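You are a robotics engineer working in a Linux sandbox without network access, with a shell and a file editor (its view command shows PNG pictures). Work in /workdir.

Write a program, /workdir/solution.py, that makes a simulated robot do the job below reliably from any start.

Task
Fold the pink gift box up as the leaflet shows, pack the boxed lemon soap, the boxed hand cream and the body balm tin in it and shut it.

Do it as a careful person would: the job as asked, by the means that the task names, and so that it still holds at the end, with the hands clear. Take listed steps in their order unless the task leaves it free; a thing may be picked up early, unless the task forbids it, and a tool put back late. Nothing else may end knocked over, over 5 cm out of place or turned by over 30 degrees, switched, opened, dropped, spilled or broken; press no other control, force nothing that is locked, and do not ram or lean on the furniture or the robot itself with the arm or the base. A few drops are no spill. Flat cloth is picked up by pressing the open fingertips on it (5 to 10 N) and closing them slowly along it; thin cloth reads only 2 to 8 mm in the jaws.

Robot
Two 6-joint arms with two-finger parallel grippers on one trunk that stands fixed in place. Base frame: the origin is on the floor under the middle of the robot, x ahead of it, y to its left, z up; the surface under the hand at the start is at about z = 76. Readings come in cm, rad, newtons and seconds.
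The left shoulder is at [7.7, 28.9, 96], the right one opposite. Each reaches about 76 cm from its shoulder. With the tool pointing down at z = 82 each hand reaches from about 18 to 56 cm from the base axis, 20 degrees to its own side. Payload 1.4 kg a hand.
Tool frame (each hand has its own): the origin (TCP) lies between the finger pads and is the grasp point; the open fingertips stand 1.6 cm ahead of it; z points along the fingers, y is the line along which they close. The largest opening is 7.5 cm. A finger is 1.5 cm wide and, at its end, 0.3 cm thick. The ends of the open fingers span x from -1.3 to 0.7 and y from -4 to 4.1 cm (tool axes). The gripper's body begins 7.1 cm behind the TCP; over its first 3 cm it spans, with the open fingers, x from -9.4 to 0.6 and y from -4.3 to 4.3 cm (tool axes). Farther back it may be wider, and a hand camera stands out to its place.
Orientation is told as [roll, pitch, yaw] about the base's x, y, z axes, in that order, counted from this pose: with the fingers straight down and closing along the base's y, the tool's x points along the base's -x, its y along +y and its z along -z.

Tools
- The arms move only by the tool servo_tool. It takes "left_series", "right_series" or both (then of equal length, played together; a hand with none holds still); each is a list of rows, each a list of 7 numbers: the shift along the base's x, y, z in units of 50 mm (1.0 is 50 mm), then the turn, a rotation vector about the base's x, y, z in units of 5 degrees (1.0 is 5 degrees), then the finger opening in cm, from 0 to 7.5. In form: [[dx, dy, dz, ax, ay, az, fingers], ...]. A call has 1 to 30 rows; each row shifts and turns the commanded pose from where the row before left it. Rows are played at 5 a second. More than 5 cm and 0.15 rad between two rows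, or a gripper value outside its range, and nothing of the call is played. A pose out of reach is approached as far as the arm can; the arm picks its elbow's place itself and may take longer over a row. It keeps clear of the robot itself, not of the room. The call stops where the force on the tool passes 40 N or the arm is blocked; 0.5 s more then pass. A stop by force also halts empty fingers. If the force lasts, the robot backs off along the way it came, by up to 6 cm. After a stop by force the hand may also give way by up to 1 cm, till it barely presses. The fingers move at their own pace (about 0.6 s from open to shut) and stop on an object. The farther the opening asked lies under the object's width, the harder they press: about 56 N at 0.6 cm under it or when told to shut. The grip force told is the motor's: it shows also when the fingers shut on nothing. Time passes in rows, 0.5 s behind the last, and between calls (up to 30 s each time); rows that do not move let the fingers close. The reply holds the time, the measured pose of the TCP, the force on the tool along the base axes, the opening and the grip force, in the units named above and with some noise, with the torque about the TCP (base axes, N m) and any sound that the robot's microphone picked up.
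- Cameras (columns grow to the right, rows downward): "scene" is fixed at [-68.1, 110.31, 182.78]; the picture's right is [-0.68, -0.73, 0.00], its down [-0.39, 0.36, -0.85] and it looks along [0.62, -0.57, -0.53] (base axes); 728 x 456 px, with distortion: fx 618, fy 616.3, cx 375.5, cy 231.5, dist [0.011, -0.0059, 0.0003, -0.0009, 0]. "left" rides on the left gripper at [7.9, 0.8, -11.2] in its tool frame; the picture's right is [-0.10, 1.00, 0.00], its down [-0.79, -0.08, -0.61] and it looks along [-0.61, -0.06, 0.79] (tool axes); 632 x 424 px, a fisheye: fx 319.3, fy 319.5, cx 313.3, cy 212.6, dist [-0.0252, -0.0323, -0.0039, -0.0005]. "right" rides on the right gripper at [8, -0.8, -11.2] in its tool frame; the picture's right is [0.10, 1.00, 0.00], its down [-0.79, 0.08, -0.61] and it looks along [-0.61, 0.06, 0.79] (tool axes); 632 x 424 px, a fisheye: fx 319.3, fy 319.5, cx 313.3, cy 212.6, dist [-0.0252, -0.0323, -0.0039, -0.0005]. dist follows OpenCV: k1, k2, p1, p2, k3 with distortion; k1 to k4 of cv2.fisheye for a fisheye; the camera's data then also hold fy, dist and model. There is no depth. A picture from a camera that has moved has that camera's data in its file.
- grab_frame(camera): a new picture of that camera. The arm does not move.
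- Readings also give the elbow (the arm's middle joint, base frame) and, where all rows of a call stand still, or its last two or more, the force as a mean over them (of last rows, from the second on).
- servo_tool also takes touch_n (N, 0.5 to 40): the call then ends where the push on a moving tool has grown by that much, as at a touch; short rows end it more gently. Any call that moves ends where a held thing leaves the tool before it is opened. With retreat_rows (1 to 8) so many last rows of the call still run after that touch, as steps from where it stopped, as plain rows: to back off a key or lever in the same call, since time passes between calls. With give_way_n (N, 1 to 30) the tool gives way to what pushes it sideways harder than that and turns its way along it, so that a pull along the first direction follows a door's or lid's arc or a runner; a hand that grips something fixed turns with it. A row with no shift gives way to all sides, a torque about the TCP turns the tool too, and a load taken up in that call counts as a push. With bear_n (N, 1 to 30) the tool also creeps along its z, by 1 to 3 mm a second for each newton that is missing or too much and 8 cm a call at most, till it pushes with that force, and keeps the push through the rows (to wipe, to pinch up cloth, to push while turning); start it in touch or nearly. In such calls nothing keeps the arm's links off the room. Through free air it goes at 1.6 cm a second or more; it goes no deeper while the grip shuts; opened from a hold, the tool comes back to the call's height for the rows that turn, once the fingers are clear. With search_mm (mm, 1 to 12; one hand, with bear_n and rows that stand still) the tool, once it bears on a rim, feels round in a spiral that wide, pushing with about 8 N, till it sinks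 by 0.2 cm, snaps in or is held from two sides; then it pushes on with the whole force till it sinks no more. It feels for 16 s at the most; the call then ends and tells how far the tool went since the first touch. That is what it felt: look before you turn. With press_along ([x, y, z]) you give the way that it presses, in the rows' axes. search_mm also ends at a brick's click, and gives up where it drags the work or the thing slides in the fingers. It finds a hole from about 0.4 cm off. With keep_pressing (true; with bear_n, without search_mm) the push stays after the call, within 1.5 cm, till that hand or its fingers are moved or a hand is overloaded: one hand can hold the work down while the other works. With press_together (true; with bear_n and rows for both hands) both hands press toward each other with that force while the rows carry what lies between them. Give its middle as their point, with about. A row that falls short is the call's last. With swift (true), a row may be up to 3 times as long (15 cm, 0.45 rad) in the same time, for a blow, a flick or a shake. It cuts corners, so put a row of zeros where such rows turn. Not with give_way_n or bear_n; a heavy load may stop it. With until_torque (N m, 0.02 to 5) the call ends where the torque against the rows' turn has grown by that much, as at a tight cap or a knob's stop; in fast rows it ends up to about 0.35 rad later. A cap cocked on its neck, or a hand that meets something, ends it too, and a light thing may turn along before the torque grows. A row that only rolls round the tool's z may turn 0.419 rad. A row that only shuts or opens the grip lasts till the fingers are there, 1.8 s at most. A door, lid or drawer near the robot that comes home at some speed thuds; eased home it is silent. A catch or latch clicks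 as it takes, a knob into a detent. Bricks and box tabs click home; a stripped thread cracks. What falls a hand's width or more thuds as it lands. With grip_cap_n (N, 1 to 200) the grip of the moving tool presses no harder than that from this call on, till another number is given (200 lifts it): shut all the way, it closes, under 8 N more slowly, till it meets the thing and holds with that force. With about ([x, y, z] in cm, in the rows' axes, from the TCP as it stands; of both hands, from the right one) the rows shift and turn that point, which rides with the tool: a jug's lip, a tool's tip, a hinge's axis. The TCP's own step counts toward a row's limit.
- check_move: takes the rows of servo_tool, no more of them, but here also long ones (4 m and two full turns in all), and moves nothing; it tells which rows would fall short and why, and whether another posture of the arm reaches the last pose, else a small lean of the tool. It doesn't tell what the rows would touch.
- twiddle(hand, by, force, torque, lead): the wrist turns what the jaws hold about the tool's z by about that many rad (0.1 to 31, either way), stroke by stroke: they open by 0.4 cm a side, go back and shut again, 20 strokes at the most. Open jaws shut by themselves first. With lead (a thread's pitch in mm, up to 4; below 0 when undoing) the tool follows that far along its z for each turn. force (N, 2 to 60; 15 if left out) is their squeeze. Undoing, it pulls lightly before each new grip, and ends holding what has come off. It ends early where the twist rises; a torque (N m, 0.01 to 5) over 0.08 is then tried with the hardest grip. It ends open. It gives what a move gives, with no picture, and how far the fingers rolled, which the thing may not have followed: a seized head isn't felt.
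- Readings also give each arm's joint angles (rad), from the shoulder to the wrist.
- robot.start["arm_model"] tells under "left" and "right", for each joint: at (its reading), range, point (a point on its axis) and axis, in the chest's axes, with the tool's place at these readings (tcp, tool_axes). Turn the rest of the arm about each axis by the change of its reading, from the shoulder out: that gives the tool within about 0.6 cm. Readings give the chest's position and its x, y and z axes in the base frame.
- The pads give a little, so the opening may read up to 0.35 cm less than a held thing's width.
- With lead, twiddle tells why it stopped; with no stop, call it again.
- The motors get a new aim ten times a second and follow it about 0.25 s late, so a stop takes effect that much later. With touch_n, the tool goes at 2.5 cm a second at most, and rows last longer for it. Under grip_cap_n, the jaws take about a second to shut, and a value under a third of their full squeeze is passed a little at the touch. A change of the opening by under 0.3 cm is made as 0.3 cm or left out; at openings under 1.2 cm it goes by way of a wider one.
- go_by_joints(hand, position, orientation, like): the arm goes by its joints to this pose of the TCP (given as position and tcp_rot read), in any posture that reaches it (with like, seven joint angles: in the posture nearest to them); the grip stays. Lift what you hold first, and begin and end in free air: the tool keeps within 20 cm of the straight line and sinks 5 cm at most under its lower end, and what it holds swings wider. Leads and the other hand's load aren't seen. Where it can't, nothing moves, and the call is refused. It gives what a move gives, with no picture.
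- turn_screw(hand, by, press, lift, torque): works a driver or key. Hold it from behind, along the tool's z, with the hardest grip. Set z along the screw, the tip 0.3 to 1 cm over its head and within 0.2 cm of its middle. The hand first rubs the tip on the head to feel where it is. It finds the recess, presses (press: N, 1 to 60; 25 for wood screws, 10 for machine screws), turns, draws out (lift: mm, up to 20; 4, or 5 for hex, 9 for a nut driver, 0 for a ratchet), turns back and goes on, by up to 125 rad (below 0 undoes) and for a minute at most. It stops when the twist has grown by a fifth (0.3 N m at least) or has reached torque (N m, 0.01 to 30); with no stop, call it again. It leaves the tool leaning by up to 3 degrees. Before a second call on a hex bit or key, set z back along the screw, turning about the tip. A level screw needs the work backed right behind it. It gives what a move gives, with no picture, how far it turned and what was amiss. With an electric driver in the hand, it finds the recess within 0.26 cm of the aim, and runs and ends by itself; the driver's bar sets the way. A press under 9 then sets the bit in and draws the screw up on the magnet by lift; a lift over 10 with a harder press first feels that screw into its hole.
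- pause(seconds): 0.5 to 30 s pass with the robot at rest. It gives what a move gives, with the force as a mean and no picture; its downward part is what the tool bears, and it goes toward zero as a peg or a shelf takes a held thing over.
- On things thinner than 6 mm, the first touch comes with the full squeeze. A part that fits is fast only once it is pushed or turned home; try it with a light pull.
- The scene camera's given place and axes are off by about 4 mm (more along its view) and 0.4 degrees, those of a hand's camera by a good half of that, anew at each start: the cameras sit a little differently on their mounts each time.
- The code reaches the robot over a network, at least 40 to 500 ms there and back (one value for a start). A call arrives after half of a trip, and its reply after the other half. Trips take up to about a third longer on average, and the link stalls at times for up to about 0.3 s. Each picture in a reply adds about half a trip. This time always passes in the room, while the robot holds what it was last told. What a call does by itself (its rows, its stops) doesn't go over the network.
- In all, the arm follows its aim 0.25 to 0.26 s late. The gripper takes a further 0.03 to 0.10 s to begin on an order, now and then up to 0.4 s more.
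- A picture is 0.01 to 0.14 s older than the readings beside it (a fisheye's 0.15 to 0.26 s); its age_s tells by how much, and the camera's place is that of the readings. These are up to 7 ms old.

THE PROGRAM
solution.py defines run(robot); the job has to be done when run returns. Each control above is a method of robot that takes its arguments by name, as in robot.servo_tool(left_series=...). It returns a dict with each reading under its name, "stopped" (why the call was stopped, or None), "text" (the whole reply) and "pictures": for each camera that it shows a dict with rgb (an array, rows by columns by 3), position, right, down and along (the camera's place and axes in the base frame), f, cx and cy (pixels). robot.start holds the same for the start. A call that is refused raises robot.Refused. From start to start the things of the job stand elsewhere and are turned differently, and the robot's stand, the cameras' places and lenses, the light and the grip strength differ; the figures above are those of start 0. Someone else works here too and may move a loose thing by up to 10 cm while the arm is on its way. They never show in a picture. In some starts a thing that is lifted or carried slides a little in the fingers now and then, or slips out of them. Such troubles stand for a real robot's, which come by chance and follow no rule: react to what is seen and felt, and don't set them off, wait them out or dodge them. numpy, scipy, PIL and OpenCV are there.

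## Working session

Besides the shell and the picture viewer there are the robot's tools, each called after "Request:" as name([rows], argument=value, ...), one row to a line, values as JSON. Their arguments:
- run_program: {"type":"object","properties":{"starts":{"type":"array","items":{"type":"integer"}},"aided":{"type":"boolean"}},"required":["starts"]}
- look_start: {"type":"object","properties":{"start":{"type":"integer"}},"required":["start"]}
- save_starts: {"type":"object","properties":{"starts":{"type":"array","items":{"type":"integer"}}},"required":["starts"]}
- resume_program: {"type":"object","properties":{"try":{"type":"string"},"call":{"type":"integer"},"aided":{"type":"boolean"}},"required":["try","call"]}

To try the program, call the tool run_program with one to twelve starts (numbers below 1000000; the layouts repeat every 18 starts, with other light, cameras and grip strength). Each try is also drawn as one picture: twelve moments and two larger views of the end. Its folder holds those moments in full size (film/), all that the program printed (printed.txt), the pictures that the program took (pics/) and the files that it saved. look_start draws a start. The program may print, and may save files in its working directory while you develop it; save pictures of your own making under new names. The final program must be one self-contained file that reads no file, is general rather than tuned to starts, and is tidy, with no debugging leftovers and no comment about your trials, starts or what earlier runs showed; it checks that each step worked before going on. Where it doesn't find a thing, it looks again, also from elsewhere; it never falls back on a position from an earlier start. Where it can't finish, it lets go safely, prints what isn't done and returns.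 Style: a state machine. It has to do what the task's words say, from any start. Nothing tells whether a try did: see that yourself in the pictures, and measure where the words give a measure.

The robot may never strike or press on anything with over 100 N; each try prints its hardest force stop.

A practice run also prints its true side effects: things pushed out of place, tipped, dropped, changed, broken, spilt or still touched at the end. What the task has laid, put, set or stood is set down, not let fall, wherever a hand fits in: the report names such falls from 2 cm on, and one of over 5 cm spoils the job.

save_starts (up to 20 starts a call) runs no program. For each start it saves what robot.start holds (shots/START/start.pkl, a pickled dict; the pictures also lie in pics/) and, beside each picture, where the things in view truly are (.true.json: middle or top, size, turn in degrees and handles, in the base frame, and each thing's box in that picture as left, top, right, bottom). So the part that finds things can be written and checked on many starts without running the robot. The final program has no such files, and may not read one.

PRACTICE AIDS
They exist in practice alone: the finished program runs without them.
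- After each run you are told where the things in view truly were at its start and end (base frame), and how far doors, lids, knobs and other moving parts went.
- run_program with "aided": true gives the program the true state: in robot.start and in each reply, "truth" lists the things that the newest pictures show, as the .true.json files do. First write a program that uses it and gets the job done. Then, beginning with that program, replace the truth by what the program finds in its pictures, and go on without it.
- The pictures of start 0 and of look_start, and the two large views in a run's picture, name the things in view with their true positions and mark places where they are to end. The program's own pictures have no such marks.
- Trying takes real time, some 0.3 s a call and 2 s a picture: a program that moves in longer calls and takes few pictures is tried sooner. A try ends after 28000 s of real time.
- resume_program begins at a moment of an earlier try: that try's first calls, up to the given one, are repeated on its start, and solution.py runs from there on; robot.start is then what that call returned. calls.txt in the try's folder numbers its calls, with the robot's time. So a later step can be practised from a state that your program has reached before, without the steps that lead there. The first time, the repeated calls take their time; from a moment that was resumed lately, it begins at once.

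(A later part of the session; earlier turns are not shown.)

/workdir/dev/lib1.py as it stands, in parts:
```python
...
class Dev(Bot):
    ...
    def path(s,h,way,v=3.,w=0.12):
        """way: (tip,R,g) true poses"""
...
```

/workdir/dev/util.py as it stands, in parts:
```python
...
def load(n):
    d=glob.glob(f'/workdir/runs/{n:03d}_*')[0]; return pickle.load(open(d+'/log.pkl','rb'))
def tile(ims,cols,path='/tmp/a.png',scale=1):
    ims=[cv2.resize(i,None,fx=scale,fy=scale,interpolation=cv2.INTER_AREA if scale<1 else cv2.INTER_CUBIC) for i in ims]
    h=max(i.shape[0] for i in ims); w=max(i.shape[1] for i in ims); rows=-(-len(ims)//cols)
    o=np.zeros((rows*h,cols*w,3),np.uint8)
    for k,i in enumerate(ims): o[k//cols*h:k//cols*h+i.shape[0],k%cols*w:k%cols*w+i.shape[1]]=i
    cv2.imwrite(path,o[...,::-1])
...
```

```bash
cd /workdir/dev; cat geo.py plan.py lib6.py; cat util.py mock.py blob.py mk.sh pr.sh
```

```text
def sym(half): return np.array(half+[(-u,v) for u,v in half[::-1]],float)
# name: (parent, a point of the crease, direction away from it, outline), all on the flat blank
PANELS={'base':(None,(0,0),(0,0),sym([(9.15,-8.65),(9.15,8.65)])),
 'fw':('base',(0,8.65),(0,1),sym([(8.9,8.65),(8.9,13.75)])),
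 'wt':('fw',(0,13.75),(0,1),sym([(8.8,13.75),(8.8,14.45)])),
 'iw':('wt',(0,14.45),(0,1),sym([(8.63,14.45),(8.63,19.38)])),
 'bw':('base',(0,-8.65),(0,-1),sym([(8.9,-13.76),(8.9,-8.65)])),
 'l':('bw',(0,-13.76),(0,-1),sym([(8.7,-30.03),(8.7,-13.76)])),
 'lf':('l',(0,-30.03),(0,-1),sym([(7.03,-34.3),(8.24,-30.03)]))}
for n,su in (('F',1),('N',-1)):
    PANELS[n+'s']=('base',(9.15*su,0),(su,0),np.array([(9.15,-8.3),(14.29,-8.3),(14.29,8.3),(9.15,8.3)])*[su,1])
    for m,sv in (('f',1),('b',-1)):
        PANELS[n+m+'e']=(n+'s',(0,8.35*sv),(0,sv),np.array([(9.5,8.35),(14.12,8.35),(14.12,12.2),(13.1,14.28),(9.5,14.28)])*[su,sv])
    PANELS[n+'lw']=('l',(8.7*su,0),(su,0),np.array([(8.7,-14.3),(10.33,-15.15),(11.85,-16.87),(13,-19.2),(13,-27.78),(8.7,-29.43)])*[su,1])
def frames(ang):
    out={'base':(np.eye(3),np.array([0,0,.135]))}
    for n,(par,p,d,_) in PANELS.items():
        if par:
            R=rv(rad(ang.get(n,0))*np.array([d[1],-d[0],0])); p=np.array([*p,0.]); R0,t0=out[par]; out[n]=(R0@R,t0+R0@(p-R@p))
    return out
def grid(poly,step=.4):
    lo,hi=poly.min(0),poly.max(0); G=np.stack(np.meshgrid(np.arange(lo[0],hi[0],step),np.arange(lo[1],hi[1],step)),-1).reshape(-1,2)
    G=[g for g in G if cv2.pointPolygonTest(poly.astype(np.float32),(float(g[0]),float(g[1])),False)>0]
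    for a,b in zip(poly,np.roll(poly,-1,0)): G+=list(np.linspace(a,b,int(np.linalg.norm(b-a)/step)+2))
    return np.c_[G,np.zeros(len(G))]
GRID={n:grid(v[3]) for n,v in PANELS.items()}
def hand_dist(P,w):
    """signed distances of points (tool axes, from the fingertips) to fingers, body and camera"""
    x,y,b=P[...,0],np.abs(P[...,1])-w/2,-P[...,2]
    def d(*t): t=np.array(t); return np.linalg.norm(np.maximum(t,0),axis=0)+np.minimum(t.max(0),0)
    fin=np.minimum(d(np.maximum(-b,b-3),np.maximum(x-.67-.06*b,(-.54-.73*b-x)/1.24),np.maximum(-y,y-.27-.13*b)),
                   d(np.maximum(3-b,b-8),np.maximum(x-1,np.maximum((-2.73-1.7*(b-3)-x)/1.97,-9.2-x)),np.maximum(-y,np.maximum((y-.66-.42*(b-3))/1.08,y-2.3))))
    body=np.minimum(d(np.maximum(7.6-b,b-10.8),np.maximum(x-.7,-9.4-x),np.abs(P[...,1])-4.4),d(np.maximum(10-b,b-22),np.hypot(x+4.4,P[...,1])-3.3))
    cam=d(np.maximum(11.3-b,b-17),np.maximum(x-10.8,-x),np.abs(P[...,1])-2.6)
    return fin,body,cam
def clear(ang,p,R,w,skip=('base',)):
    F=frames(ang); o=[]
    for n in PANELS:
        if n in skip: continue
        D=hand_dist((GRID[n]@F[n][0].T+F[n][1]-p)@R,w); k=int(np.argmin([d.min() for d in D])); o.append((round(float(D[k].min())-.135,1),n,'fbc'[k]))
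    return sorted(o)[:3]
def _skin(w):
    G=np.mgrid[-10:11.5:.7,-6.3:6.4:.7,-22:.5:.7].reshape(3,-1).T; D=np.array(hand_dist(G,w)); k=np.abs(D.min(0))<.3; return G[k],D.argmin(0)[k]
SKIN={}
def hands_gap(a,b):
    """a, b: (tip, R, opening)"""
    w=round(a[2]); P,part=SKIN.get(w) or SKIN.setdefault(w,_skin(w)); D=np.array(hand_dist((P@a[1].T+a[0]-b[0])@b[1],b[2])); j,i=np.unravel_index(D.argmin(),D.shape)
    return round(float(D.min()),1),'fbc'[part[i]]+'fbc'[j]
CG={n:grid(v[3],1.3) for n,v in PANELS.items()}
HULL=np.array([(x,y,-b) for b,xs,ys in ((0,(-.5,.7),(-4,4)),(3,(-2.8,.9),(-4.4,4.4)),(7,(-9.3,1),(-6,6)),(10.8,(-9.4,.7),(-4.4,4.4)),(11.3,(6,10.8),(-2.6,2.6)),(17,(-7.7,3,10.8),(-2.6,2.6))) for x in xs for y in ys])
def seg_dist(P,a,b):
    t=np.clip((P-a)@(b-a)/((b-a)@(b-a)),0,1); return np.linalg.norm(P-a-t[:,None]*(b-a),axis=1)
def world_cloud(B,h):
    F=frames(B.A); P=np.vstack([CG[n]@F[n][0].T+F[n][1] for n in PANELS if n!='base']); t=getattr(B,'t',0)
    P=(EDGE+(P-EDGE)@rx(-rad(t)).T)@B.Rw().T+np.r_[B.box[:2],TABLE]
    o='left' if h=='right' else 'right'; p,R=B.aim(o); S=SKIN.get(0) or SKIN.setdefault(0,_skin(0)); q=ik(o,p-R@TIP,R)[0]; J=fk(o,q,True)[2]
    ball=np.vstack([np.eye(3),-np.eye(3)])*3.5
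    arm=np.vstack([np.linspace(J[2],J[3],8),np.linspace(J[3],J[4],3)])
    plate=np.array([(x,y,z) for x,z in ((16.4,80),(16.4,85),(13,85),(9,85)) for y in np.arange(-42,43,2.)])
    return np.vstack([P,S[0][::12]@R.T+p,(arm[:,None]+ball).reshape(-1,3),plate])
def room(h,q,w,cloud):
    p,R,J,_=fk(h,q,True); tip=p+R@TIP
    return min(np.min(hand_dist((cloud-tip)@R,w)),seg_dist(cloud,J[2],J[3]).min()-3.5,seg_dist(cloud,J[3],J[4]).min()-4,(HULL@R.T+tip)[:,2].min()-TABLE,
        min(seg_dist(HULL@R.T+tip,J[0]-[0,0,12],J[1]).min()-6,seg_dist(HULL@R.T+tip,J[1],J[2]).min()-4))
def route(B,h,p,R,g=None):
    cloud=world_cloud(B,h); w=max(B.g[h],g or 0); a,Ra=B.aim(h); q0=ik(h,a-Ra@TIP,Ra)[0]; q1,m=ik(h,p-R@TIP,R)
    if m<.02: print('REACH',h,p,deg(q1),m); raise RuntimeError('reach')
    r0,r1=room(h,q0,w,cloud),room(h,q1,w,cloud); rng=np.random.default_rng(0); sc=np.array([35,35,30,22,20,8])
    def ok(a,b):
        n=int(np.abs((b-a)*sc).sum()/2)+2
        for t in rng.permutation(np.linspace(0,1,n)):
            q=a+t*(b-a); need=min(2.,r0-.3+.1*np.abs((q-q0)*sc).sum(),r1-.3+.1*np.abs((q-q1)*sc).sum())
            if room(h,q,w,cloud)<need: return False
        return True
    Q=[q0,q1]
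    if not ok(q0,q1):
        for k in range(1500):
            n=1+(k>60)*(k%2); s=min(.12+k*.003,.6); V=[np.clip(q0+(q1-q0)*t+rng.normal(0,s,6),LIM[:,0]+.15,LIM[:,1]-.15) for t in np.sort(rng.random(n))]; Q=[q0,*V,q1]
            if all(ok(a,b) for a,b in zip(Q,Q[1:])): print('via',k,round(r0,1),round(r1,1)); break
        else: raise RuntimeError('no route')
    x=B.cal.x[h]; g=B.g[h] if g is None else g; out=[]
    for a,b in zip(Q,Q[1:]):
        n=int(max(np.abs((b-a)*sc).sum()/4,np.abs(b-a).max()/.14))+1
        out+=[(*fk(h,q-x[:6]-x[6:12]*grav(h,q)),g) for q in np.linspace(a,b,n+1)[1:]]
    B.dq[h]=np.zeros(6); B.play({h:out})
def over2(s,h,p,R,off=Z3,g=None): R=s.Rw()@R; route(s,h,s.P(p)-R@off,R,g)
GOODS={'boxed hand cream':(3.,[(5,0,90)]),'boxed lemon soap':(4.8,[(-2.5,-3.8,0),(-3.3,-3.2,90)]),'body balm tin':(5.2,[(-2.8,3.7,a) for a in range(0,180,30)])}
def gr(az,al,be): return rz(rad(az))@rx(rad(al))@ry(rad(be))@R_DOWN
def plan_good(B,name,c,yaw):
    w,spots=GOODS[name]; F=frames(B.A); P=np.vstack([CG[n]@F[n][0].T+F[n][1] for n in PANELS if n!='base']); o=[]
    cand=sorted((abs(al)+.6*abs(be),al,be) for al in range(-33,34,3) for be in range(-45,46,5)); put={}
    for cost,al,be in cand:
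        for h in HANDS:
            for az in (range(-180,180,15) if 'tin' in name else (yaw,yaw+180)):
                R=gr(az,al,be); tip=np.r_[c[:2],77.7]
                if (HULL[4:]@R.T+tip)[:,2].min()<77 or min(ik(h,tip+k*UP-R@TIP,R)[1] for k in (0,4))<.12: continue
                if (h,be) not in put:
                    s=[]
                    for u,v,a in spots:
                        for a2 in (a,a+180):
                            Rp=gr(a2,0,be); p=np.array([u,v,1.]); Rw=B.Rw()@Rp
                            if min(ik(h,B.P(p+k*UP)-Rw@TIP,Rw)[1] for k in (0,8))>.15: s.append((min(1.5,min(np.min(hand_dist((P-p-k*UP)@Rp,w+1)) for k in (0,3,6))),-len(s),p,Rp))
                    put[h,be]=max(s,key=lambda e:e[:2]) if s else (0,)
                if put[h,be][0]>.5: o.append((ik(h,tip-R@TIP,R)[1],h,R,tip,*put[h,be][2:]))
        if o: print(name,al,be); return max(o,key=lambda e:e[0])[1:]
def pack(B,name,c,yaw):
    h,R,tip,p,Rp=plan_good(B,name,c,yaw); w=GOODS[name][0]; t=B.Rw().T@(tip-np.r_[B.box[:2],TABLE]); R=B.Rw().T@R
    if abs(R[2,1])<.12: B.over(h,t+4*UP,R,g=min(7.5,w+2.5)); B.snap(h); B.follow(h,[t],R,v=1.5,tol=.3,n=2,tag='at'); grip(B,h,0,5,grip_cap_n=20); B.tell(h,'held')
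    else:
        sg=-np.sign(R[2,1]); A=lambda g:np.array([0,sg*g/2,0]); n=t*[1,1,0]+unit(sg*R[:,1]*[1,1,0])*(w/2+.9)+UP
        B.over(h,n+4*UP,R,A(7.5),7.5); B.snap(h); B.follow(h,[n+.6*UP],R,A(7.5),v=1.5,tag='near'); B.do(h,[(n,-3*UP)],R,A(7.5))
        c=n-R@A(w); B.do(h,[(c,-3*UP,R,w)],None,v=.3,grip_cap_n=20); grip(B,h,0,4); B.tell(h,'held'); t=c
    B.do(h,[t+4*UP,t+[-8,0,9]],R,v=2.5); B.snap(h); B.over(h,p+9*UP,Rp); B.follow(h,[p+3*UP],Rp,v=2,n=1); B.follow(h,[p],Rp,v=1,n=1,tag='down'); grip(B,h,w+1.,3,grip_cap_n=200); B.do(h,[p+9*UP],Rp,v=2.5)
    print([(t['centre'],t['yaw'],t['tilt']) for t in B.r['truth'] if t['name']==name]); return h
def lidpt(b,l,s,gap=0): o,c,n=lidf(b,l); return o+s*c-(.135+gap)*n
def flappt(th,f,r,gap=0):
    o,c,n=lidf(90,90-th); d=np.cos(rad(f))*c+np.sin(rad(f))*n; m=np.sin(rad(f))*c-np.cos(rad(f))*n
    return o+16.27*c+r*d+(.135+gap)*m,m
def close1(B,u=2):
    L,h='left','right'; RL=hand(0,0,-50); B.over(L,[-u,11,5],RL,g=0); B.follow(L,[[-u,9.1,3.8]],RL,n=1,tag='stop')
    R=lambda lv:hand(0,0,lv); sg=np.sign(R(0)[1,1]); U=np.array([0,sg*3.63,0]); D=np.array([0,-sg*3.5,0]); b=B.A['bw']
    B.over(h,lidpt(b,0,15.5,2.5)+u*X,R(55),U,7.); B.snap(h)
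    Q=lambda b,l,s,F=1:(lidpt(b,l,s)+u*X,F*lidf(b,l)[2],R(55))
    B.do(h,[Q(b+5,0,15.5,.5),Q(60,3,15),Q(78,8,13)],None,U,tag='78')
    B.do(h,[Q(89,14,10,1.5)],None,U,tag='89'); B.snap(L)
    B.do(h,[Q(90,26,8,2.5),Q(90,36,6.8,3)],None,U,tag='36',v=.8)
    A=np.array([u,-8.8,3.3]); B.follow(h,[(A,R(55))],None,D,n=1,tag='fork'); B.snap(L)
    for lv in (48,42,37): B.do(h,[(A,np.array([0,1,-2]),R(lv))],None,D,M=np.array([-.15,0,0]),w=.04,tag='lv%d'%lv)
    B.snap(L); B.snap(h)
def close2(B,th,u=2):
    L,h='left','right'; RL=hand(0,0,-50); R=lambda lv:hand(0,0,lv); sg=np.sign(R(0)[1,1]); D=np.array([0,-sg*3.5,0]); A=np.array([u,-8.8,3.3])
    P=lambda th,f,r,F,gap=.1:(flappt(th,f,r,gap)[0]-u*X,-F*flappt(th,f,r)[1])
    B.do(L,[[-u,13,5],[-u,12.5,10.5],P(th,55,3,0,1)],RL,v=1.5,tag='round')
    for f,F in ((70,1),(85,2),(103,3)): B.do(L,[P(th,f,3,F)],RL,v=.5,tag='f%d'%f)
    B.follow(L,[P(th,103,3,0)[0]],RL,n=1,tag='in'); B.snap(L); B.tell(h,'r',D)
    both(B,B.way(L,[P(9,98,1.6,3)],RL,v=.4),B.way(h,[(A,np.array([0,3,-2]),R(26))],None,D,M=np.array([-.15,0,0]),w=.04)); B.tell(L,'down'); B.snap(L)
    B.do(L,[[-u,12,8]],RL,tag='off'); B.do(h,[(A,np.array([0,0,-6]),R(15))],None,D,M=np.array([-.35,0,0]),w=.04,tag='shut')
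    B.do(L,[[-u,8,9],[-u,6.5,6.5],([-u,6.5,5.4],-8*UP)],RL,tag='press'); wait(B,4)
    B.do(h,[A+[0,-3,8]],R(15),D,v=2); B.do(L,[[-u,8,9],[-u,16,14]],RL,tag='free'); wait(B,5); B.snap(L); B.tell(L,'end')
def close3(B,u=2,ul=-2,ln=-38):
    L,h='left','right'; RL=hand(0,0,ln); R=lambda lv:hand(0,0,lv); sg=np.sign(R(0)[1,1]); D=np.array([0,-sg*3.5,0]); A=np.array([u,-8.8,3.3]); M=np.array([-.12,0,0])
    B.do(h,[(A,np.array([0,1,-2]),R(42))],None,D,M=M,w=.04,tag='lv42'); th=min(90-tr(B,'lid'),32); th=th if th>0 else 28
    P=lambda th,f,r,F,gap=.15:(flappt(th,f,r,gap)[0]+ul*X,-F*flappt(th,f,r)[1])
    B.do(L,[[ul,13,5],[ul,12.5,11.5],P(th,55,3.7,0,.8)],RL,v=1.5,tag='round')
    both(B,B.way(L,[P(th,70,3.7,1),P(th,85,3.6,2)],RL,v=.5),B.way(h,[(A,np.array([0,3,-2]),R(42))],None,D,M=M)); B.tell(L,'85')
    both(B,B.way(L,[P(th,112,3.5,4)],RL,v=.4),B.way(h,[(A,np.array([0,4,-2]),R(42))],None,D,M=M)); B.tell(L,'112')
    for i in range(3):
        o=B.loc(h,D)*[0,1,0]+[0,.15,5.25]; p=B.loc(L)*[0,1,1]; rho=np.linalg.norm(p-o); print('rho',rho)
        if rho<15.7: break
        e=(rho-15.4)*unit(p-o); c=B.Rw().T@(B.aim(L)[0]-np.r_[B.box[:2],TABLE]); B.do(L,[(c-e,-4*Y)],RL,v=.4,tag='more')
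    B.snap(L); c=B.Rw().T@(B.aim(L)[0]-np.r_[B.box[:2],TABLE]); o=np.array([ul,-8.65,5.25]); d=c-o; a=np.arctan2(d[2],d[1])
    both(B,B.way(L,[(o+rx(-a*k)@d,-4*Y) for k in (.5,.9)],RL,v=.4),B.way(h,[(A,np.array([0,4,-2]),R(27))],None,D,M=M,w=.04)); B.tell(L,'down'); B.snap(L)
    B.do(L,[[ul,9,7.5],[ul,11,9]],RL,tag='off'); B.do(h,[(A,np.array([0,0,-6]),R(18))],None,D,M=np.array([-.35,0,0]),w=.04,tag='shut')
    B.do(L,[[ul,8,9],[ul,6.5,6.5],([ul,6.5,5.4],-8*UP)],RL,tag='press'); wait(B,4)
    B.do(h,[A+[0,-3,8]],R(15),D,v=2); B.do(L,[[ul,8,9],[ul,12,14]],RL,tag='free'); wait(B,5); B.snap(L); B.tell(L,'end')
def step2(B,T,tag,v=.5,k=1.):
    P={}
    for h,(p,R,off) in T.items():
        d=ik(h,*B.cmd[h])[0]-ik(h,*read_pose(B.r,h))[0]; P[h]=B.way(h,[p],R,off,v=v,w=.05,dq=k*d)
    both(B,P['left'],P['right']); print(tag,'eR',np.round(T['right'][0]-B.loc('right',T['right'][2]),1),'eL',np.round(T['left'][0]-B.loc('left'),1),'lv%.0f'%deg(np.arcsin((B.Rw().T@B.now('right')[1])[1,2])),*[x for x in B.ang().split() if x[0] in 'bl|'])
def close4(B,u=2,ul=-2,ln=-38):
    L,h='left','right'; RL=hand(0,0,ln); R=lambda lv:hand(0,0,lv); sg=np.sign(R(0)[1,1]); D=np.array([0,-sg*3.5,0]); A=np.array([u,-8.9,3.3]); M=np.array([-.12,0,0])
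    P=lambda th,f,r,gap=.15:flappt(th,f,r,gap)[0]+ul*X
    B.do(L,[[ul,13,5],[ul,12.5,11.5],P(26,55,3.7,.8)],RL,v=1.5,tag='round')
    for lv,th,f,r in ((39,26,60,3.7),(39,26,85,3.6),(39,26,110,3.5),(39,26,112,3.4),(33,19,110,3.2),(28,13,108,2.8),(25,10,104,2.2)):
        step2(B,{h:(A,R(lv),D),L:(P(th,f,r)-(f>100)*.9*Y,RL,Z3)},'%d/%d'%(th,f)); B.snap(L)
    B.snap(L); B.do(L,[[ul,9,7.5],[ul,11,9]],RL,tag='off'); B.do(h,[(A,np.array([0,0,-4]),R(18))],None,D,M=np.array([-.3,0,0]),w=.04,tag='shut')
    B.do(L,[[ul,8,9],[ul,6.5,6.5],([ul,6.5,5.4],-8*UP)],RL,tag='press'); wait(B,4)
    B.do(h,[A+[0,-3,8]],R(15),D,v=2); B.do(L,[[ul,8,9],[ul,12,14]],RL,tag='free'); wait(B,5); B.snap(L); B.tell(L,'end')
from lib0 import *
import json,glob,os
def box_pose(truth):
    T={t['name']:t for t in truth}; b=T['pink gift box']; return np.array(b['centre']),rad(b['yaw'])
def lastrun(): return sorted(glob.glob('/workdir/runs/*'))[-1]
def load(n):
    d=glob.glob(f'/workdir/runs/{n:03d}_*')[0]; return pickle.load(open(d+'/log.pkl','rb'))
def tile(ims,cols,path='/tmp/a.png',scale=1):
    ims=[cv2.resize(i,None,fx=scale,fy=scale,interpolation=cv2.INTER_AREA if scale<1 else cv2.INTER_CUBIC) for i in ims]
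    h=max(i.shape[0] for i in ims); w=max(i.shape[1] for i in ims); rows=-(-len(ims)//cols)
    o=np.zeros((rows*h,cols*w,3),np.uint8)
    for k,i in enumerate(ims): o[k//cols*h:k//cols*h+i.shape[0],k%cols*w:k%cols*w+i.shape[1]]=i
    cv2.imwrite(path,o[...,::-1])
exec(open('/workdir/dev/lib1.py').read())
def dev_state(n,name='state'):
    import base64
    d=glob.glob(f'/workdir/runs/{n:03d}_*')[0]; B=Dev.__new__(Dev); B.restore(base64.b64encode(open(f'{d}/{name}.pkl','rb').read())); return B
def tip_from_pic(B,e,box=None):
    h=e['name']; box=B.box if box is None else box; q=B.cal.q_of(h,e['pic']); p,R=B.cal.cam(h,q); Rb=rz(box[2]); c=np.r_[box[:2],TABLE]
    F=fit_flat(e['pic'],Rb.T@(p-c),Rb.T@R,(12,8,5,3,3)); x=B.cal.x[h]
    Rt=F[1]@(rv(x[15:18])@B.cal.mount[h][1]).T; pt=F[0]-Rt@(B.cal.mount[h][0]+x[12:15])
    p2,R2=B.cal.true(h,q)
    return pt+Rt@TIP,Rt,Rb.T@(p2+R2@TIP-c),Rb.T@R2,F[2:4]
"""dry run of a resumed experiment: perfect arm, checks row limits and reach"""
import sys,runpy,pickle,base64,os,numpy as np
from scipy.spatial.transform import Rotation as Rot
os.chdir('/tmp'); G=runpy.run_path('/workdir/solution.py'); G=G['run'].__globals__
rv=G['rv']; rad=G['rad']; cv2=G['cv2']; exec(open('/workdir/dev/geo.py').read())
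class M:
    class Refused(Exception): pass
    def __init__(s):
        d=pickle.loads(base64.b64decode(G['BLOB'])); s.c=dict(d['cmd']); s.g=dict(d['g']); s.n=0; s.start=s.rep()
    def rep(s):
        r={'stopped':None,'text':'time','time':0,'truth':[],'pictures':{}}
        for h,(p,R) in s.c.items():
            r[h+'_position']=list(p); r[h+'_tcp_rot']=list(Rot.from_matrix(R@G['R_DOWN']).as_euler('xyz')); r[h+'_contact_force']=np.zeros(3); r[h+'_grip_width']=s.g[h]; r[h+'_gripper_force']=0; r[h+'_moment']=np.zeros(3)
            r[h+'_joint angles']=list(np.insert(G['ik'](h,p,R)[0],2,0))
        return r
    def servo_tool(s,**k):
        s.n+=1
        for h in ('left','right'):
            for row in k.get(h+'_series',[]):
                row=np.array(row); assert np.linalg.norm(row[:3])<=1.0001 and np.linalg.norm(row[3:6])*5<=8.6,row
                p,R=s.c[h]; s.c[h]=(p+5*row[:3],Rot.from_rotvec(np.radians(5*row[3:6])).as_matrix()@R); s.g[h]=row[6]
                q,m=G['ik'](h,*s.c[h])
                if m<0.005: print('!!MOCK reach',s.n,h,s.c[h][0],np.degrees(q),m,file=sys.stderr)
        B=sys._getframe(1).f_locals.get('s')
        try:
            g=hands_gap(*[(*B.aim(h),B.g[h]) for h in ('left','right')])
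            if g[0]<.6: print('!!MOCK hands',s.n,g,file=sys.stderr)
        except AttributeError: pass
        return s.rep()
    def check_move(s,**k): return {'text':'ok'}
    def pause(s,seconds): return s.rep()
    def grab_frame(s,camera): return {'pictures':{camera:None},'truth':[]}
m=M(); so=sys.stdout; sys.stdout=open('/tmp/mock.out','w')
try: G['run'](m)
finally: sys.stdout.flush(); sys.stdout=so; os.system('grep REACH /tmp/mock.out | head -5')
print('mock ok',m.n,'calls')
import sys,glob,base64
d=glob.glob(f'/workdir/runs/{int(sys.argv[1]):03d}_*')[0]; n=sys.argv[2] if len(sys.argv)>2 else 'state'
open('/workdir/dev/blob_.py','w').write(f"BLOB={base64.b64encode(open(f'{d}/{n}.pkl','rb').read())!r}\n")
#!/bin/bash
cd /workdir/dev; cat "$@" > ../solution.py; python3 -m py_compile ../solution.py && echo built
#!/bin/bash
cut -c1-170 $(ls -d /workdir/runs/* | tail -1)/printed.txt | sed 's/Ffe=9. //; s/Nfe=9. //; s/fw=9. //; s/iw=9. //; s/wt=8. //; s/[FN]s=[89]. //g; s/[FN]be=[89]. //g' | head -${1:-30}
```

```bash
cd /workdir/dev; for i in 18 19 20 21 22 23 24 25 26 27 28 29 30 31 32 33 34; do echo "#### e$i"; cat e$i.py; done
```

```text
#### e18
def run(robot):
    B=D2(Count(robot,222)); B.restore(BLOB); h='left'; su=-1; sd=1
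    holdb(B,'right',-5,u=2)
    R=hand(-90,15,-20); H=np.array([-9.15,4,.13]); T=lambda a,r=4:tipat(H,su*X,UP,r,a,R)
    p=T(62,4.2)*[1,1,0]+su*X; B.over(h,p+8*UP,R,g=0); B.do(h,[p+3.5*UP],R,tag='start')
    def rel(a0): B.do(h,[T(k) for k in np.linspace(a0,70,6)],R,v=.15,tag='slow')
    B.follow(h,[T(80),T(100)],R,n=1,tag='to100'); rel(95)
    for dw in (0,15,0):
        B.follow(h,[T(k) for k in (100,120,135)],R,n=0); B.do(h,[(T(143),[6,-2,-20])],R,tag='press',v=.5)
        if dw: B.r=B.robot.pause(seconds=dw); B.tell(h,'dwell')
        B.do(h,[(T(138),[4,-1,-5])],R); rel(130)
    B.follow(h,[T(80),T(100)],R,n=1); B.do(h,[T(65)],R,v=3,tag='fast')
    B.follow(h,[T(80),T(100)],R,n=1); rel(95)
    B.up(h); R,p=carry(B,h,-1,2,None); B.play({h:[(*B.cmd[h],g) for g in (.6,.6,1.,1.,1.4,1.4,1.8,1.8,2.2,2.2,2.6,3)]}); B.tell(h,'slow open')
#### e19
def run(robot):
    B=D2(Count(robot,180)); B.restore(BLOB); h='left'; su=-1; sd=1
    B.up('left'); B.sync(); B.tell('right','r'); park(B,'left'); holdb(B,'right',-4,u=2)
    R=hand(-90,15,-20); H=np.array([-9.15,4,.13]); T=lambda a,r=4:tipat(H,su*X,UP,r,a,R)
    p=T(52,4.2)*[1,1,0]+su*X; B.over(h,p+8*UP,R,g=0); B.do(h,[p+2.5*UP],R,tag='start')
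    def rel(a0): B.do(h,[T(k) for k in np.linspace(a0,66,6)],R,v=.15,tag='slow')
    for dw in (0,20,0):
        B.follow(h,[T(k) for k in (70,100,120,135)],R,n=0); B.do(h,[(T(143),[6,-2,-20])],R,tag='press',v=.5)
        if dw: B.r=B.robot.pause(seconds=dw); B.tell(h,'dwell')
        B.do(h,[(T(138),[4,-1,-5])],R); rel(130)
    B.r=B.robot.pause(seconds=30); B.tell(h,'wait')
    B.follow(h,[T(80),T(100)],R,n=1,tag='100'); B.do(h,[T(65)],R,v=3,tag='fast')
    B.follow(h,[T(80),T(100)],R,n=1); rel(95)
    B.up(h); R,p=carry(B,h,-1,2,None); B.play({h:[(*B.cmd[h],g) for g in (.6,.6,1.,1.,1.4,1.4,1.8,1.8,2.2,2.2,2.6,3)]}); B.tell(h,'slow open')
#### e20
def run(robot):
    B=D2(Count(robot,180)); B.restore(BLOB)
    B.up('left'); B.sync(); holdb(B,'left',4,16,u=-3); overfold2(B,'right',1,84); park(B,'right'); park(B,'left'); holdb(B,'right',-4,u=2)
    overfold2(B,'left',-1,60); park(B,'right'); B.sync(); move_box(B,'left',-1,2,[33,-9,np.pi]); park(B,'left'); mark(B,'s1'); holdb(B,'right',-6)
    for su in (-1,1): turn_ear(B,'left',su,1,158,4.5,3.4); B.sync()
    park(B,'left'); park(B,'right'); holdb(B,'left',6,15)
    for su in (-1,1): turn_ear(B,'right',su,-1,158,4.5,3.4); B.sync()
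    park(B,'right'); park(B,'left'); B.sync(); mark(B,'s2'); B.save()
#### e21
def run(robot):
    B=D2(Count(robot,180)); B.restore(BLOB); h='left'; su=-1; sd=1
    B.up('left'); B.sync(); park(B,'left'); holdb(B,'right',-4,u=2)
    R=hand(-90,15,-20); H=np.array([-9.15,4,.13]); T=lambda a,r=4.2:tipat(H,su*X,UP,r,a,R)
    p=T(52,4.2)*[1,1,0]+su*X; B.over(h,p+8*UP,R,g=0); B.do(h,[p+2.5*UP],R)
    for a,dw in ((100,0),(100,10),(100,30),(100,120),(100,300),(125,0),(125,10),(125,30),(125,120)):
        B.follow(h,[T(k) for k in np.linspace(70,a,3)],R,n=2); t0=tr(B,'right side')
        while dw>0: B.r=B.robot.pause(seconds=min(dw,30)); dw-=30
        t1=tr(B,'right side'); B.do(h,[T(k) for k in np.linspace(a-10,52,5)],R,v=.5); print(a,dw,t0,t1,tr(B,'right side'),B.r['time'])
#### e22
def run(robot):
    B=D2(Count(robot,180)); B.restore(BLOB)
    B.up('left'); B.sync(); park(B,'left'); holdb(B,'right',-4,u=2)
    overfold3(B,'left',-1,60); park(B,'right'); B.sync(); move_box(B,'left',-1,2,[33,-10,np.pi]); park(B,'left'); holdb(B,'right',-11); mark(B,'s1')
    for su in (-1,1): turn_ear(B,'left',su,1,142,4.5,3.4); B.sync()
    park(B,'left'); park(B,'right'); holdb(B,'left',12,15)
    for su in (-1,1): turn_ear(B,'right',su,-1,142,4.5,3.4); B.sync()
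    park(B,'right'); park(B,'left'); B.sync(); mark(B,'s2'); h='left'; u=-1.5
    pinch(B,h,np.array([u,19.38,0]),Y,0,cap=11,steps=(14,28))
    pinch(B,h,np.array([u,19.3,0]),Y,0,cap=11,steps=(15,28)); mark(B,'s3'); B.save()
#### e23
def run(robot):
    B=D2(Count(robot,281)); B.restore(BLOB); h='left'
    prefold(B,h); mark(B,'s4'); u=-1
    b0=tr(B,'wall top')+tr(B,'inner wall'); b0=60 if b0>200 else b0
    approach(B,h,u); mark(B,'s5')
    track(B,h,*fork(85,b0-5,u,Mb=0),'land')
    for b in (70,80,90,100,110,120,132,144,156,168):
        track(B,h,*fork(85,b,u,r=np.interp(b,[120,168],[3,2.8]),Mb=22*np.clip((b-b0)/45,0,1)),b)
    B.snap('right')
    B.do(h,[([u,8.35,2.4],[0,-3,-4],hand(0),0.)],None,v=.4,w=.06); grip(B,h,0,2); B.tell(h,'shut'); print(B.r['text'][-200:]); B.snap('right'); B.snap(h); mark(B,'s6'); B.save()
#### e24
def run(robot):
    B=D2(Count(robot,209)); B.restore(BLOB); pass
    for su in (-1,1): turn_ear(B,'left',su,1,151,4.5,3.4); B.sync()
    park(B,'left'); park(B,'right'); holdb(B,'left',12,15)
    for su in (-1,1): turn_ear(B,'right',su,-1,148,4.5,3.4); B.sync()
    park(B,'right'); park(B,'left'); B.sync(); move_box(B,'left',-1,2,[31.6,-15,np.pi]); mark(B,'s2'); h='left'; u=-2.5
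    pinch(B,h,np.array([u,19.38,0]),Y,0,cap=11,steps=(13,25))
    pinch(B,h,np.array([u,19.3,0]),Y,0,cap=11,steps=(13,25)); B.fly(h,[28,10,90],hand(0)); mark(B,'s3')
    prefold(B,h,-4); mark(B,'s4'); u=-2.5
    b0=tr(B,'wall top')+tr(B,'inner wall'); b0=60 if b0>200 else b0
    approach(B,h,u); mark(B,'s5')
    track(B,h,*fork(86,max(b0,55),u,Mb=0),'land')
    for b in (70,80,90,100,110,120,132,144,156,168):
        track(B,h,*fork(86,b,u,r=np.interp(b,[120,168],[3,2.8]),Mb=22*np.clip((b-b0)/45,0,1)),b)
    B.snap('right')
    B.do(h,[([u,8.35,2.4],[0,-3,-4],hand(0),0.)],None,v=.4,w=.06); grip(B,h,0,2); B.tell(h,'shut'); print(B.r['text'][-200:]); B.snap('right'); B.snap(h); mark(B,'s6'); B.save()
#### e25
def run(robot):
    B=D2(Count(robot,291)); B.restore(BLOB); h='left'
    prefold(B,h,-3); mark(B,'s4'); u=-2.5
    b0=tr(B,'wall top')+tr(B,'inner wall'); b0=60 if b0>200 else b0; f0=tr(B,'front wall'); f0=32 if f0>100 else f0
    B.sync(); approach(B,h,u,f0); mark(B,'s5')
    if tr(B,'front wall')<70: return
    track(B,h,*fork(86,max(b0,55),u,Mb=0),'land')
    for b in (70,80,90,100,110,120,132,144,156,168):
        track(B,h,*fork(86,b,u,r=np.interp(b,[120,168],[3,2.8]),Mb=22*np.clip((b-b0)/45,0,1)),b)
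    B.snap('right')
    B.do(h,[([u,8.35,2.4],[0,-3,-4],hand(0),0.)],None,v=.4,w=.06); grip(B,h,0,2); B.tell(h,'shut'); B.snap('right'); B.snap(h); mark(B,'s6'); B.save()
#### e26
def run(robot):
    B=D2(Count(robot,333)); B.restore(BLOB); h='left'
    grip(B,h,0,2,grip_cap_n=10); B.tell(h,'cap')
    R=hand(0,-26); B.do(h,[([-4,8.3,3.2],[-3,0,0],hand(0,-12)),([-5.5,8.3,3.2],[-3,0,0],R)],None,v=.6,w=.06,tag='lean')
    for z,F in ((2.4,4),(2,9),(1.6,15),(1.4,22)): B.do(h,[([-5.5,8.3,z],[0,0,-F])],R,M=np.array([0,.1*F,0]),v=.4,tag=z)
    B.snap('right'); grip(B,h,3,grip_cap_n=200); B.do(h,[[-5.5,8.3,8]],hand(0,-10),tag='off'); B.snap(h); mark(B,'s7'); B.save()
#### e27
def run(robot):
    B=D2(Count(robot,343)); B.restore(BLOB); h='left'
    B.up('right',14); B.fly('right',[30,-45,94],hand(0)); B.sync()
    B.over(h,[0,8.3,8],hand(0),g=0); B.do(h,[[0,8.3,6],([0,8.3,5.3],-25*UP)],hand(0),v=.5,tag='press'); B.do(h,[[0,8.3,8]],hand(0),tag='off')
    take_front(B); shift(B,[32,-8,np.pi],3); raise_lid(B); mark(B,'s8')
    shift(B,[32,-2,rad(150)]); mark(B,'s9'); B.snap('scene')
    b,l=tr(B,'back wall'),tr(B,'lid'); print(b,l)
    if b==148 or l==148: b,l=53,22
    wing(B,1,b,l); mark(B,'s10')
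    wing(B,-1,b,l); mark(B,'s11'); B.save()
#### e28
def lidnow(B):
    T={t['name'][14:]:t['now'] for t in B.r['truth']+(B.log[-1]['truth'] or []) if 'now' in t}; return T.get('back wall',53),T.get('lid',20)
def run(robot):
    B=D2(Count(robot,343)); B.restore(BLOB); h='left'
    B.up('right',12); B.sync(); R=hand(0,0,-20)
    B.fly('right',[32,-32,92],hand(0))
    B.over(h,[0,8,8],hand(-90),g=0); B.follow(h,[[0,8,6.2]],hand(-90)); B.do(h,[([0,8,5.3],-28*UP)],hand(-90),v=.5,tag="press"); B.do(h,[[0,8,7.5]],hand(-90),tag="off"); B.hold(h,0,3,R,15,z0=9)
    ear_again(B,'right',1,-1,last=125); ear_again(B,'right',-1,-1,last=110); B.fly('right',[32,-38,92],hand(0))
    B.do(h,[[0,3,9]],R,tag='off'); B.sync()
    take_side(B); shift(B,[33,-7,0],0); mark(B,'s8'); raise_lid(B); mark(B,'s9')
    B.snap('right'); b,l=lidnow(B); print(b,l)
    if b<30: B.save(); return
    shift(B,[33,-2,-12]); wing(B,-1,b,l); mark(B,'s10')
    shift(B,[32,-2,-30]); wing(B,1,b,l); mark(B,'s11'); B.save()
#### e29
def lidnow(B):
    T={t['name'][14:]:t['now'] for t in B.r['truth']+(B.log[-1]['truth'] or []) if 'now' in t}; return T.get('back wall',53),T.get('lid',4)
def run(robot):
    B=D2(Count(robot,382)); B.restore(BLOB); h='left'
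    grip(B,h,3); B.follow(h,[PW],RW,tol=.3,n=2); grip(B,h,0)
    raise_lid(B); mark(B,'s9')
    B.snap('left'); b,l=lidnow(B); print(b,l)
    if b<30: B.save(); return
    shift(B,[33,0,-12]); wing(B,-1,b,l); mark(B,'s10'); B.snap('left'); b,l=lidnow(B)
    shift(B,[32,-1,-30]); wing(B,1,b,l); mark(B,'s11'); B.snap('left'); b,l=lidnow(B)
    shift(B,[33,-8,-5]); flap(B,b,l); mark(B,'s12'); B.save()
#### e30
def lidnow(B):
    T={t['name'][14:]:t['now'] for t in B.r['truth']+(B.log[-1]['truth'] or []) if 'now' in t}; return T.get('back wall',39),T.get('lid',0)
def run(robot):
    B=D2(Count(robot,393)); B.restore(BLOB); h='left'
    shift(B,[33,1,-25],15); B.snap('left'); b,l=lidnow(B); print(b,l)
    wing(B,-1,b,l); mark(B,'s10'); B.snap('left'); b,l=lidnow(B); print(b,l)
    wing(B,1,b,l,b1=48); mark(B,'s11'); B.snap('left')
    shift(B,[33,-4,-5]); B.snap('left'); b,l=lidnow(B); print(b,l); flap(B,b,l); mark(B,'s12'); B.snap('left'); B.save()
#### e31
def lidnow(B):
    T={t['name'][14:]:t['now'] for t in B.r['truth']+(B.log[-1]['truth'] or []) if 'now' in t}; b,l=T.get('back wall',39),T.get('lid',0); B.A.update(bw=b,l=l); return b,l
def run(robot):
    B=D2(Count(robot,393)); B.restore(BLOB); h='left'; D2.over=over2; B.t=0
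    B.A=dict(Fs=89,Ns=89,Ffe=90,Nfe=90,Fbe=87,Nbe=87,fw=90,wt=84,iw=96,bw=38)
    route(B,'right',np.array([36,-46,97.]),hand(40,20,10))
    shift(B,[33,1,-25],15); B.snap('left'); b,l=lidnow(B); print(b,l)
    wing(B,-1,b,l); B.A['Nlw']=90; mark(B,'s10'); B.snap('left'); b,l=lidnow(B); print(b,l)
    wing(B,1,b,l,b1=48); B.A['Flw']=90; mark(B,'s11'); B.snap('left'); route(B,'right',np.array([36,-46,97.]),hand(0,20,10))
    shift(B,[33,-2,-3]); B.snap('left'); b,l=lidnow(B); print(b,l); flap(B,b,l); mark(B,'s12'); B.snap('left'); B.save()
#### e32
def run(robot):
    B=D2(Count(robot,440)); B.restore(BLOB); D2.over=over2; B.t=0
    B.A=dict(Fs=89,Ns=89,Ffe=90,Nfe=90,Fbe=87,Nbe=87,fw=90,wt=84,iw=96,bw=40,lf=55,Nlw=90,Flw=90)
    grip(B,'left',3); B.up('left',12); route(B,'left',np.array([24,21,96.]),hand(0)); route(B,'right',np.array([36,-40,97.]),hand(0,20,10))
    for n,c,y in (('boxed hand cream',[56.5,-13.8],-98),('boxed lemon soap',[58.9,0],-98),('body balm tin',[54.4,-26.2],0)):
        h=pack(B,n,np.array(c),y)
        route(B,h,*((np.array([24,21,96.]),hand(0)) if h=='left' else (np.array([36,-40,97.]),hand(0,20,10))))
    mark(B,'s13'); B.snap('left'); B.save()
#### e33
def run(robot):
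    B=D2(Count(robot,496)); B.restore(BLOB); D2.over=over2; B.t=0; B.box=np.array([33,.1,rad(175)]); B.A['bw']=35
    h=pack(B,'boxed lemon soap',np.array([60.4-.4,-.5+.5]),-99)
    route(B,h,*((np.array([24,21,96.]),hand(0)) if h=='left' else (np.array([36,-40,97.]),hand(0,20,10)))); B.sync()
    mark(B,'s14'); close1(B); mark(B,'s15'); close2(B,90-tr(B,'lid') if tr(B,'lid')<100 else 22); B.save()
#### e34
def run(robot):
    B=D2(Count(robot,532)); B.restore(BLOB); D2.over=over2; B.sync(); close4(B); B.save()
```

View /workdir/start0/pics/000_scene.png

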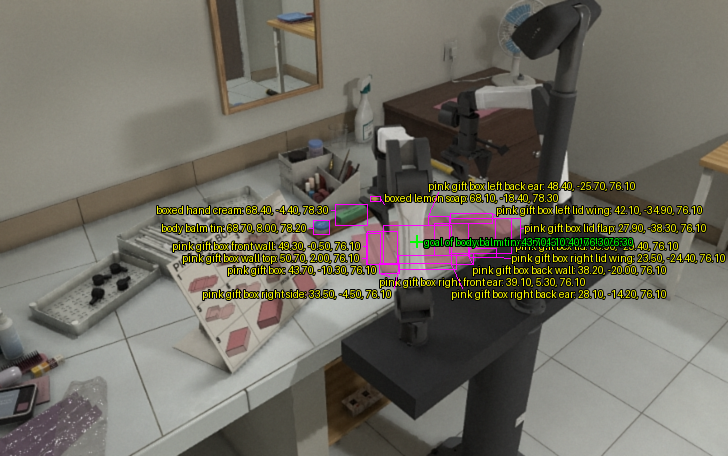

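```bash
cd /workdir/dev; cat > /tmp/t.py <<'E'
import sys; sys.path.insert(0,'/workdir/dev')
import pickle,cv2,numpy as np
from util import tile
ims=[]
for s in range(18):
    st=pickle.load(open(f'/workdir/shots/{s}/start.pkl','rb'))
    ims.append(st['pictures']['scene']['rgb'][60:400,150:650])
tile(ims,4,scale=.9)
print(st.keys(), st['pictures']['scene'].keys())
E
python3 /tmp/t.py; cat g1.py leaf.py; ls ../shots/0 ../shots/0/pics; cat ../shots/0/pics/*scene*.true.json | head -c 2500
```

```text
dict_keys(['stopped', 'text', 'time', 'left_position', 'left_tcp_rot', 'left_contact_force', 'left_moment', 'left_grip_width', 'left_gripper_force', 'left_joint angles', 'left_elbow', 'right_position', 'right_tcp_rot', 'right_contact_force', 'right_moment', 'right_grip_width', 'right_gripper_force', 'right_joint angles', 'right_elbow', 'chest position', 'chest axes', 'pictures', 'arm_model']) dict_keys(['position', 'right', 'down', 'along', 'f', 'cx', 'cy', 'fy', 'dist', 'model', 'age_s', 'rgb'])
from util import *
exec(open('geo.py').read()); 
HULL=np.array([(x,y,-b) for b,xs,ys in ((3,(-2.8,.9),(-4.4,4.4)),(7,(-9.3,1),(-6,6)),(10.8,(-9.4,.7),(-4.4,4.4)),(11.3,(6,10.8),(-2.6,2.6)),(17,(-7.7,3,10.8),(-2.6,2.6))) for x in xs for y in ys])
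def truth(s):
    T={}
    for f in glob.glob(f'/workdir/shots/{s}/pics/*.true.json'):
        d=json.load(open(f)); d=d if isinstance(d,list) else d.get('things',d)
        for t in d: T[t['name']]=t
    return T
def best(c,yaw,round_=False,mm=.06):
    for al in range(0,61,3):
        o=[]
        for h in HANDS:
            for az in (range(-120,121,15) if round_ else (yaw,yaw+180)):
                for sa in ((1,-1) if al else (1,)):
                    for be in range(-50,51,5):
                        R=rz(rad(az))@rx(rad(al*sa))@ry(rad(be))@R_DOWN; tip=np.r_[c[:2],77.5]
                        if (HULL@R.T+tip)[:,2].min()<76.7: continue
                        q,m=ik(h,tip-R@TIP,R)
                        if m>mm: o.append((abs(be),h[0],round(az),al*sa,be))
        if o: return min(o)[1:]
if __name__=='__main__':
  for s in range(18):
    T=truth(s); print(s,*[f"{T[n]['centre'][:2]} {best(T[n]['centre'],T[n]['yaw'],n[-3:]=='tin')}" for n in ('boxed lemon soap','boxed hand cream','body balm tin')],sep=' | ')
from util import *
ims=[]
for s in range(18):
    st=pickle.load(open(f'/workdir/shots/{s}/start.pkl','rb')); pic=st['pictures']['scene']; im=pic['rgb'].copy()
    for y in (10,20,30):
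        uv=project(pic,np.array([[x,y,76] for x in (20,30,40,50)])).astype(int); cv2.polylines(im,[uv],False,(0,0,255))
    for x in (20,30,40,50):
        uv=project(pic,np.array([[x,y,76] for y in (10,20,30)])).astype(int); cv2.polylines(im,[uv],False,(255,0,0))
    c=project(pic,np.array([38,25,82])).astype(int); im=im[max(0,c[1]-110):c[1]+110,c[0]-130:c[0]+130].copy(); cv2.putText(im,str(s),(5,20),0,.7,(255,255,0),2); ims.append(im)
tile(ims,6)
../shots/0:
pics
start.pkl

../shots/0/pics:
000_left.json
000_left.png
000_left.true.json
000_right.json
000_right.png
000_right.true.json
000_scene.json
000_scene.png
000_scene.true.json
{"time_s": 0.0, "things": [{"name": "pink gift box", "centre": [43.7, -10.3, 76.1], "size": [18.3, 17.3, 0.3], "yaw": 151.0, "tilt": 0, "foot_top_z": [76.0, 76.3], "box": [383, 225, 451, 263]}, {"name": "boxed lemon soap", "centre": [68.1, -18.4, 78.3], "size": [7.5, 4.8, 2.6], "yaw": 91.0, "tilt": 0, "foot_top_z": [77.0, 79.6], "box": [370, 196, 380, 201]}, {"name": "pink gift box inside", "top": [43.7, -10.4, 76.3], "size": [15.6, 13.6], "yaw": 151.0}, {"name": "boxed hand cream", "centre": [68.4, -4.4, 78.3], "size": [11.5, 3.0, 2.6], "yaw": 91.0, "tilt": 0, "foot_top_z": [77.0, 79.6], "box": [335, 204, 367, 225]}, {"name": "body balm tin", "centre": [68.7, 8.0, 78.2], "size": [5.2, 5.2, 2.4], "yaw": 89.0, "tilt": 0, "foot_top_z": [77.0, 79.4], "box": [313, 220, 329, 234]}, {"name": "pink gift box lid", "centre": [33.0, -29.4, 76.1], "moves": "turns", "axis": [-0.87, 0.49, 0.0], "pivot": [37.0, -22.2, 76.1], "now": -0.0, "shut_open": [90.0, 0.0], "box": [449, 218, 511, 253]}, {"name": "pink gift box back wall", "centre": [38.2, -20.0, 76.1], "moves": "turns", "axis": [-0.87, 0.49, 0.0], "pivot": [39.5, -17.8, 76.1], "now": -0.0, "shut_open":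 [90.0, 0.0], "box": [434, 223, 468, 255]}, {"name": "pink gift box right front ear", "centre": [39.1, 5.3, 76.1], "handles": [[40.6, 7.1, 76.1]], "moves": "turns", "axis": [0.87, -0.49, 0.0], "pivot": [37.6, 2.8, 76.1], "now": -0.0, "shut_open": [90.0, 0.0], "box": [379, 263, 399, 273]}, {"name": "pink gift box right lid wing", "centre": [23.5, -24.4, 76.1], "handles": [[21.6, -24.7, 76.1]], "moves": "turns", "axis": [0.49, 0.87, 0.0], "pivot": [25.4, -25.1, 76.1], "now": 0.0, "shut_open": [90.0, 0.0], "box": [469, 248, 496, 257]}, {"name": "pink gift box left lid wing", "centre": [42.1, -34.9, 76.1], "handles": [[42.8, -36.7, 76.1]], "moves": "turns", "axis": [-0.49, -0.87, 0.0], "pivot": [40.5, -33.6, 76.1], "now": 0.0, "shut_open": [90.0, 0.0], "box": [450, 213, 492, 223]}, {"name": "pink gift box right back ear", "centre": [28.1, -14.2, 76.1], "handles": [[27.4, -16.4, 76.1]], "moves": "turns", "axis": [-0.87, 0.49, 0.0], "pivot": [29.4, -11.7, 76.1], "now": 0.0, "shut_open": [90.0, 0.0], "box": [451, 253, 473, 264]}, {"name": "pink gift box left back ear", "centre": [48.4, -25.7, 76.1], "handles": [[46.5, -27.2, 76.1]], "moves": "turns", "axis": [-0.87, 0.49, 0.0], "pivot": [49.9, -23.3, 76.1], "now": 0.0, "shut_open": [90.0, 0.0], "box": [428, 216, 449, 225]}, {"name": "pink gift box lid flap", "centre": [27.9
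```

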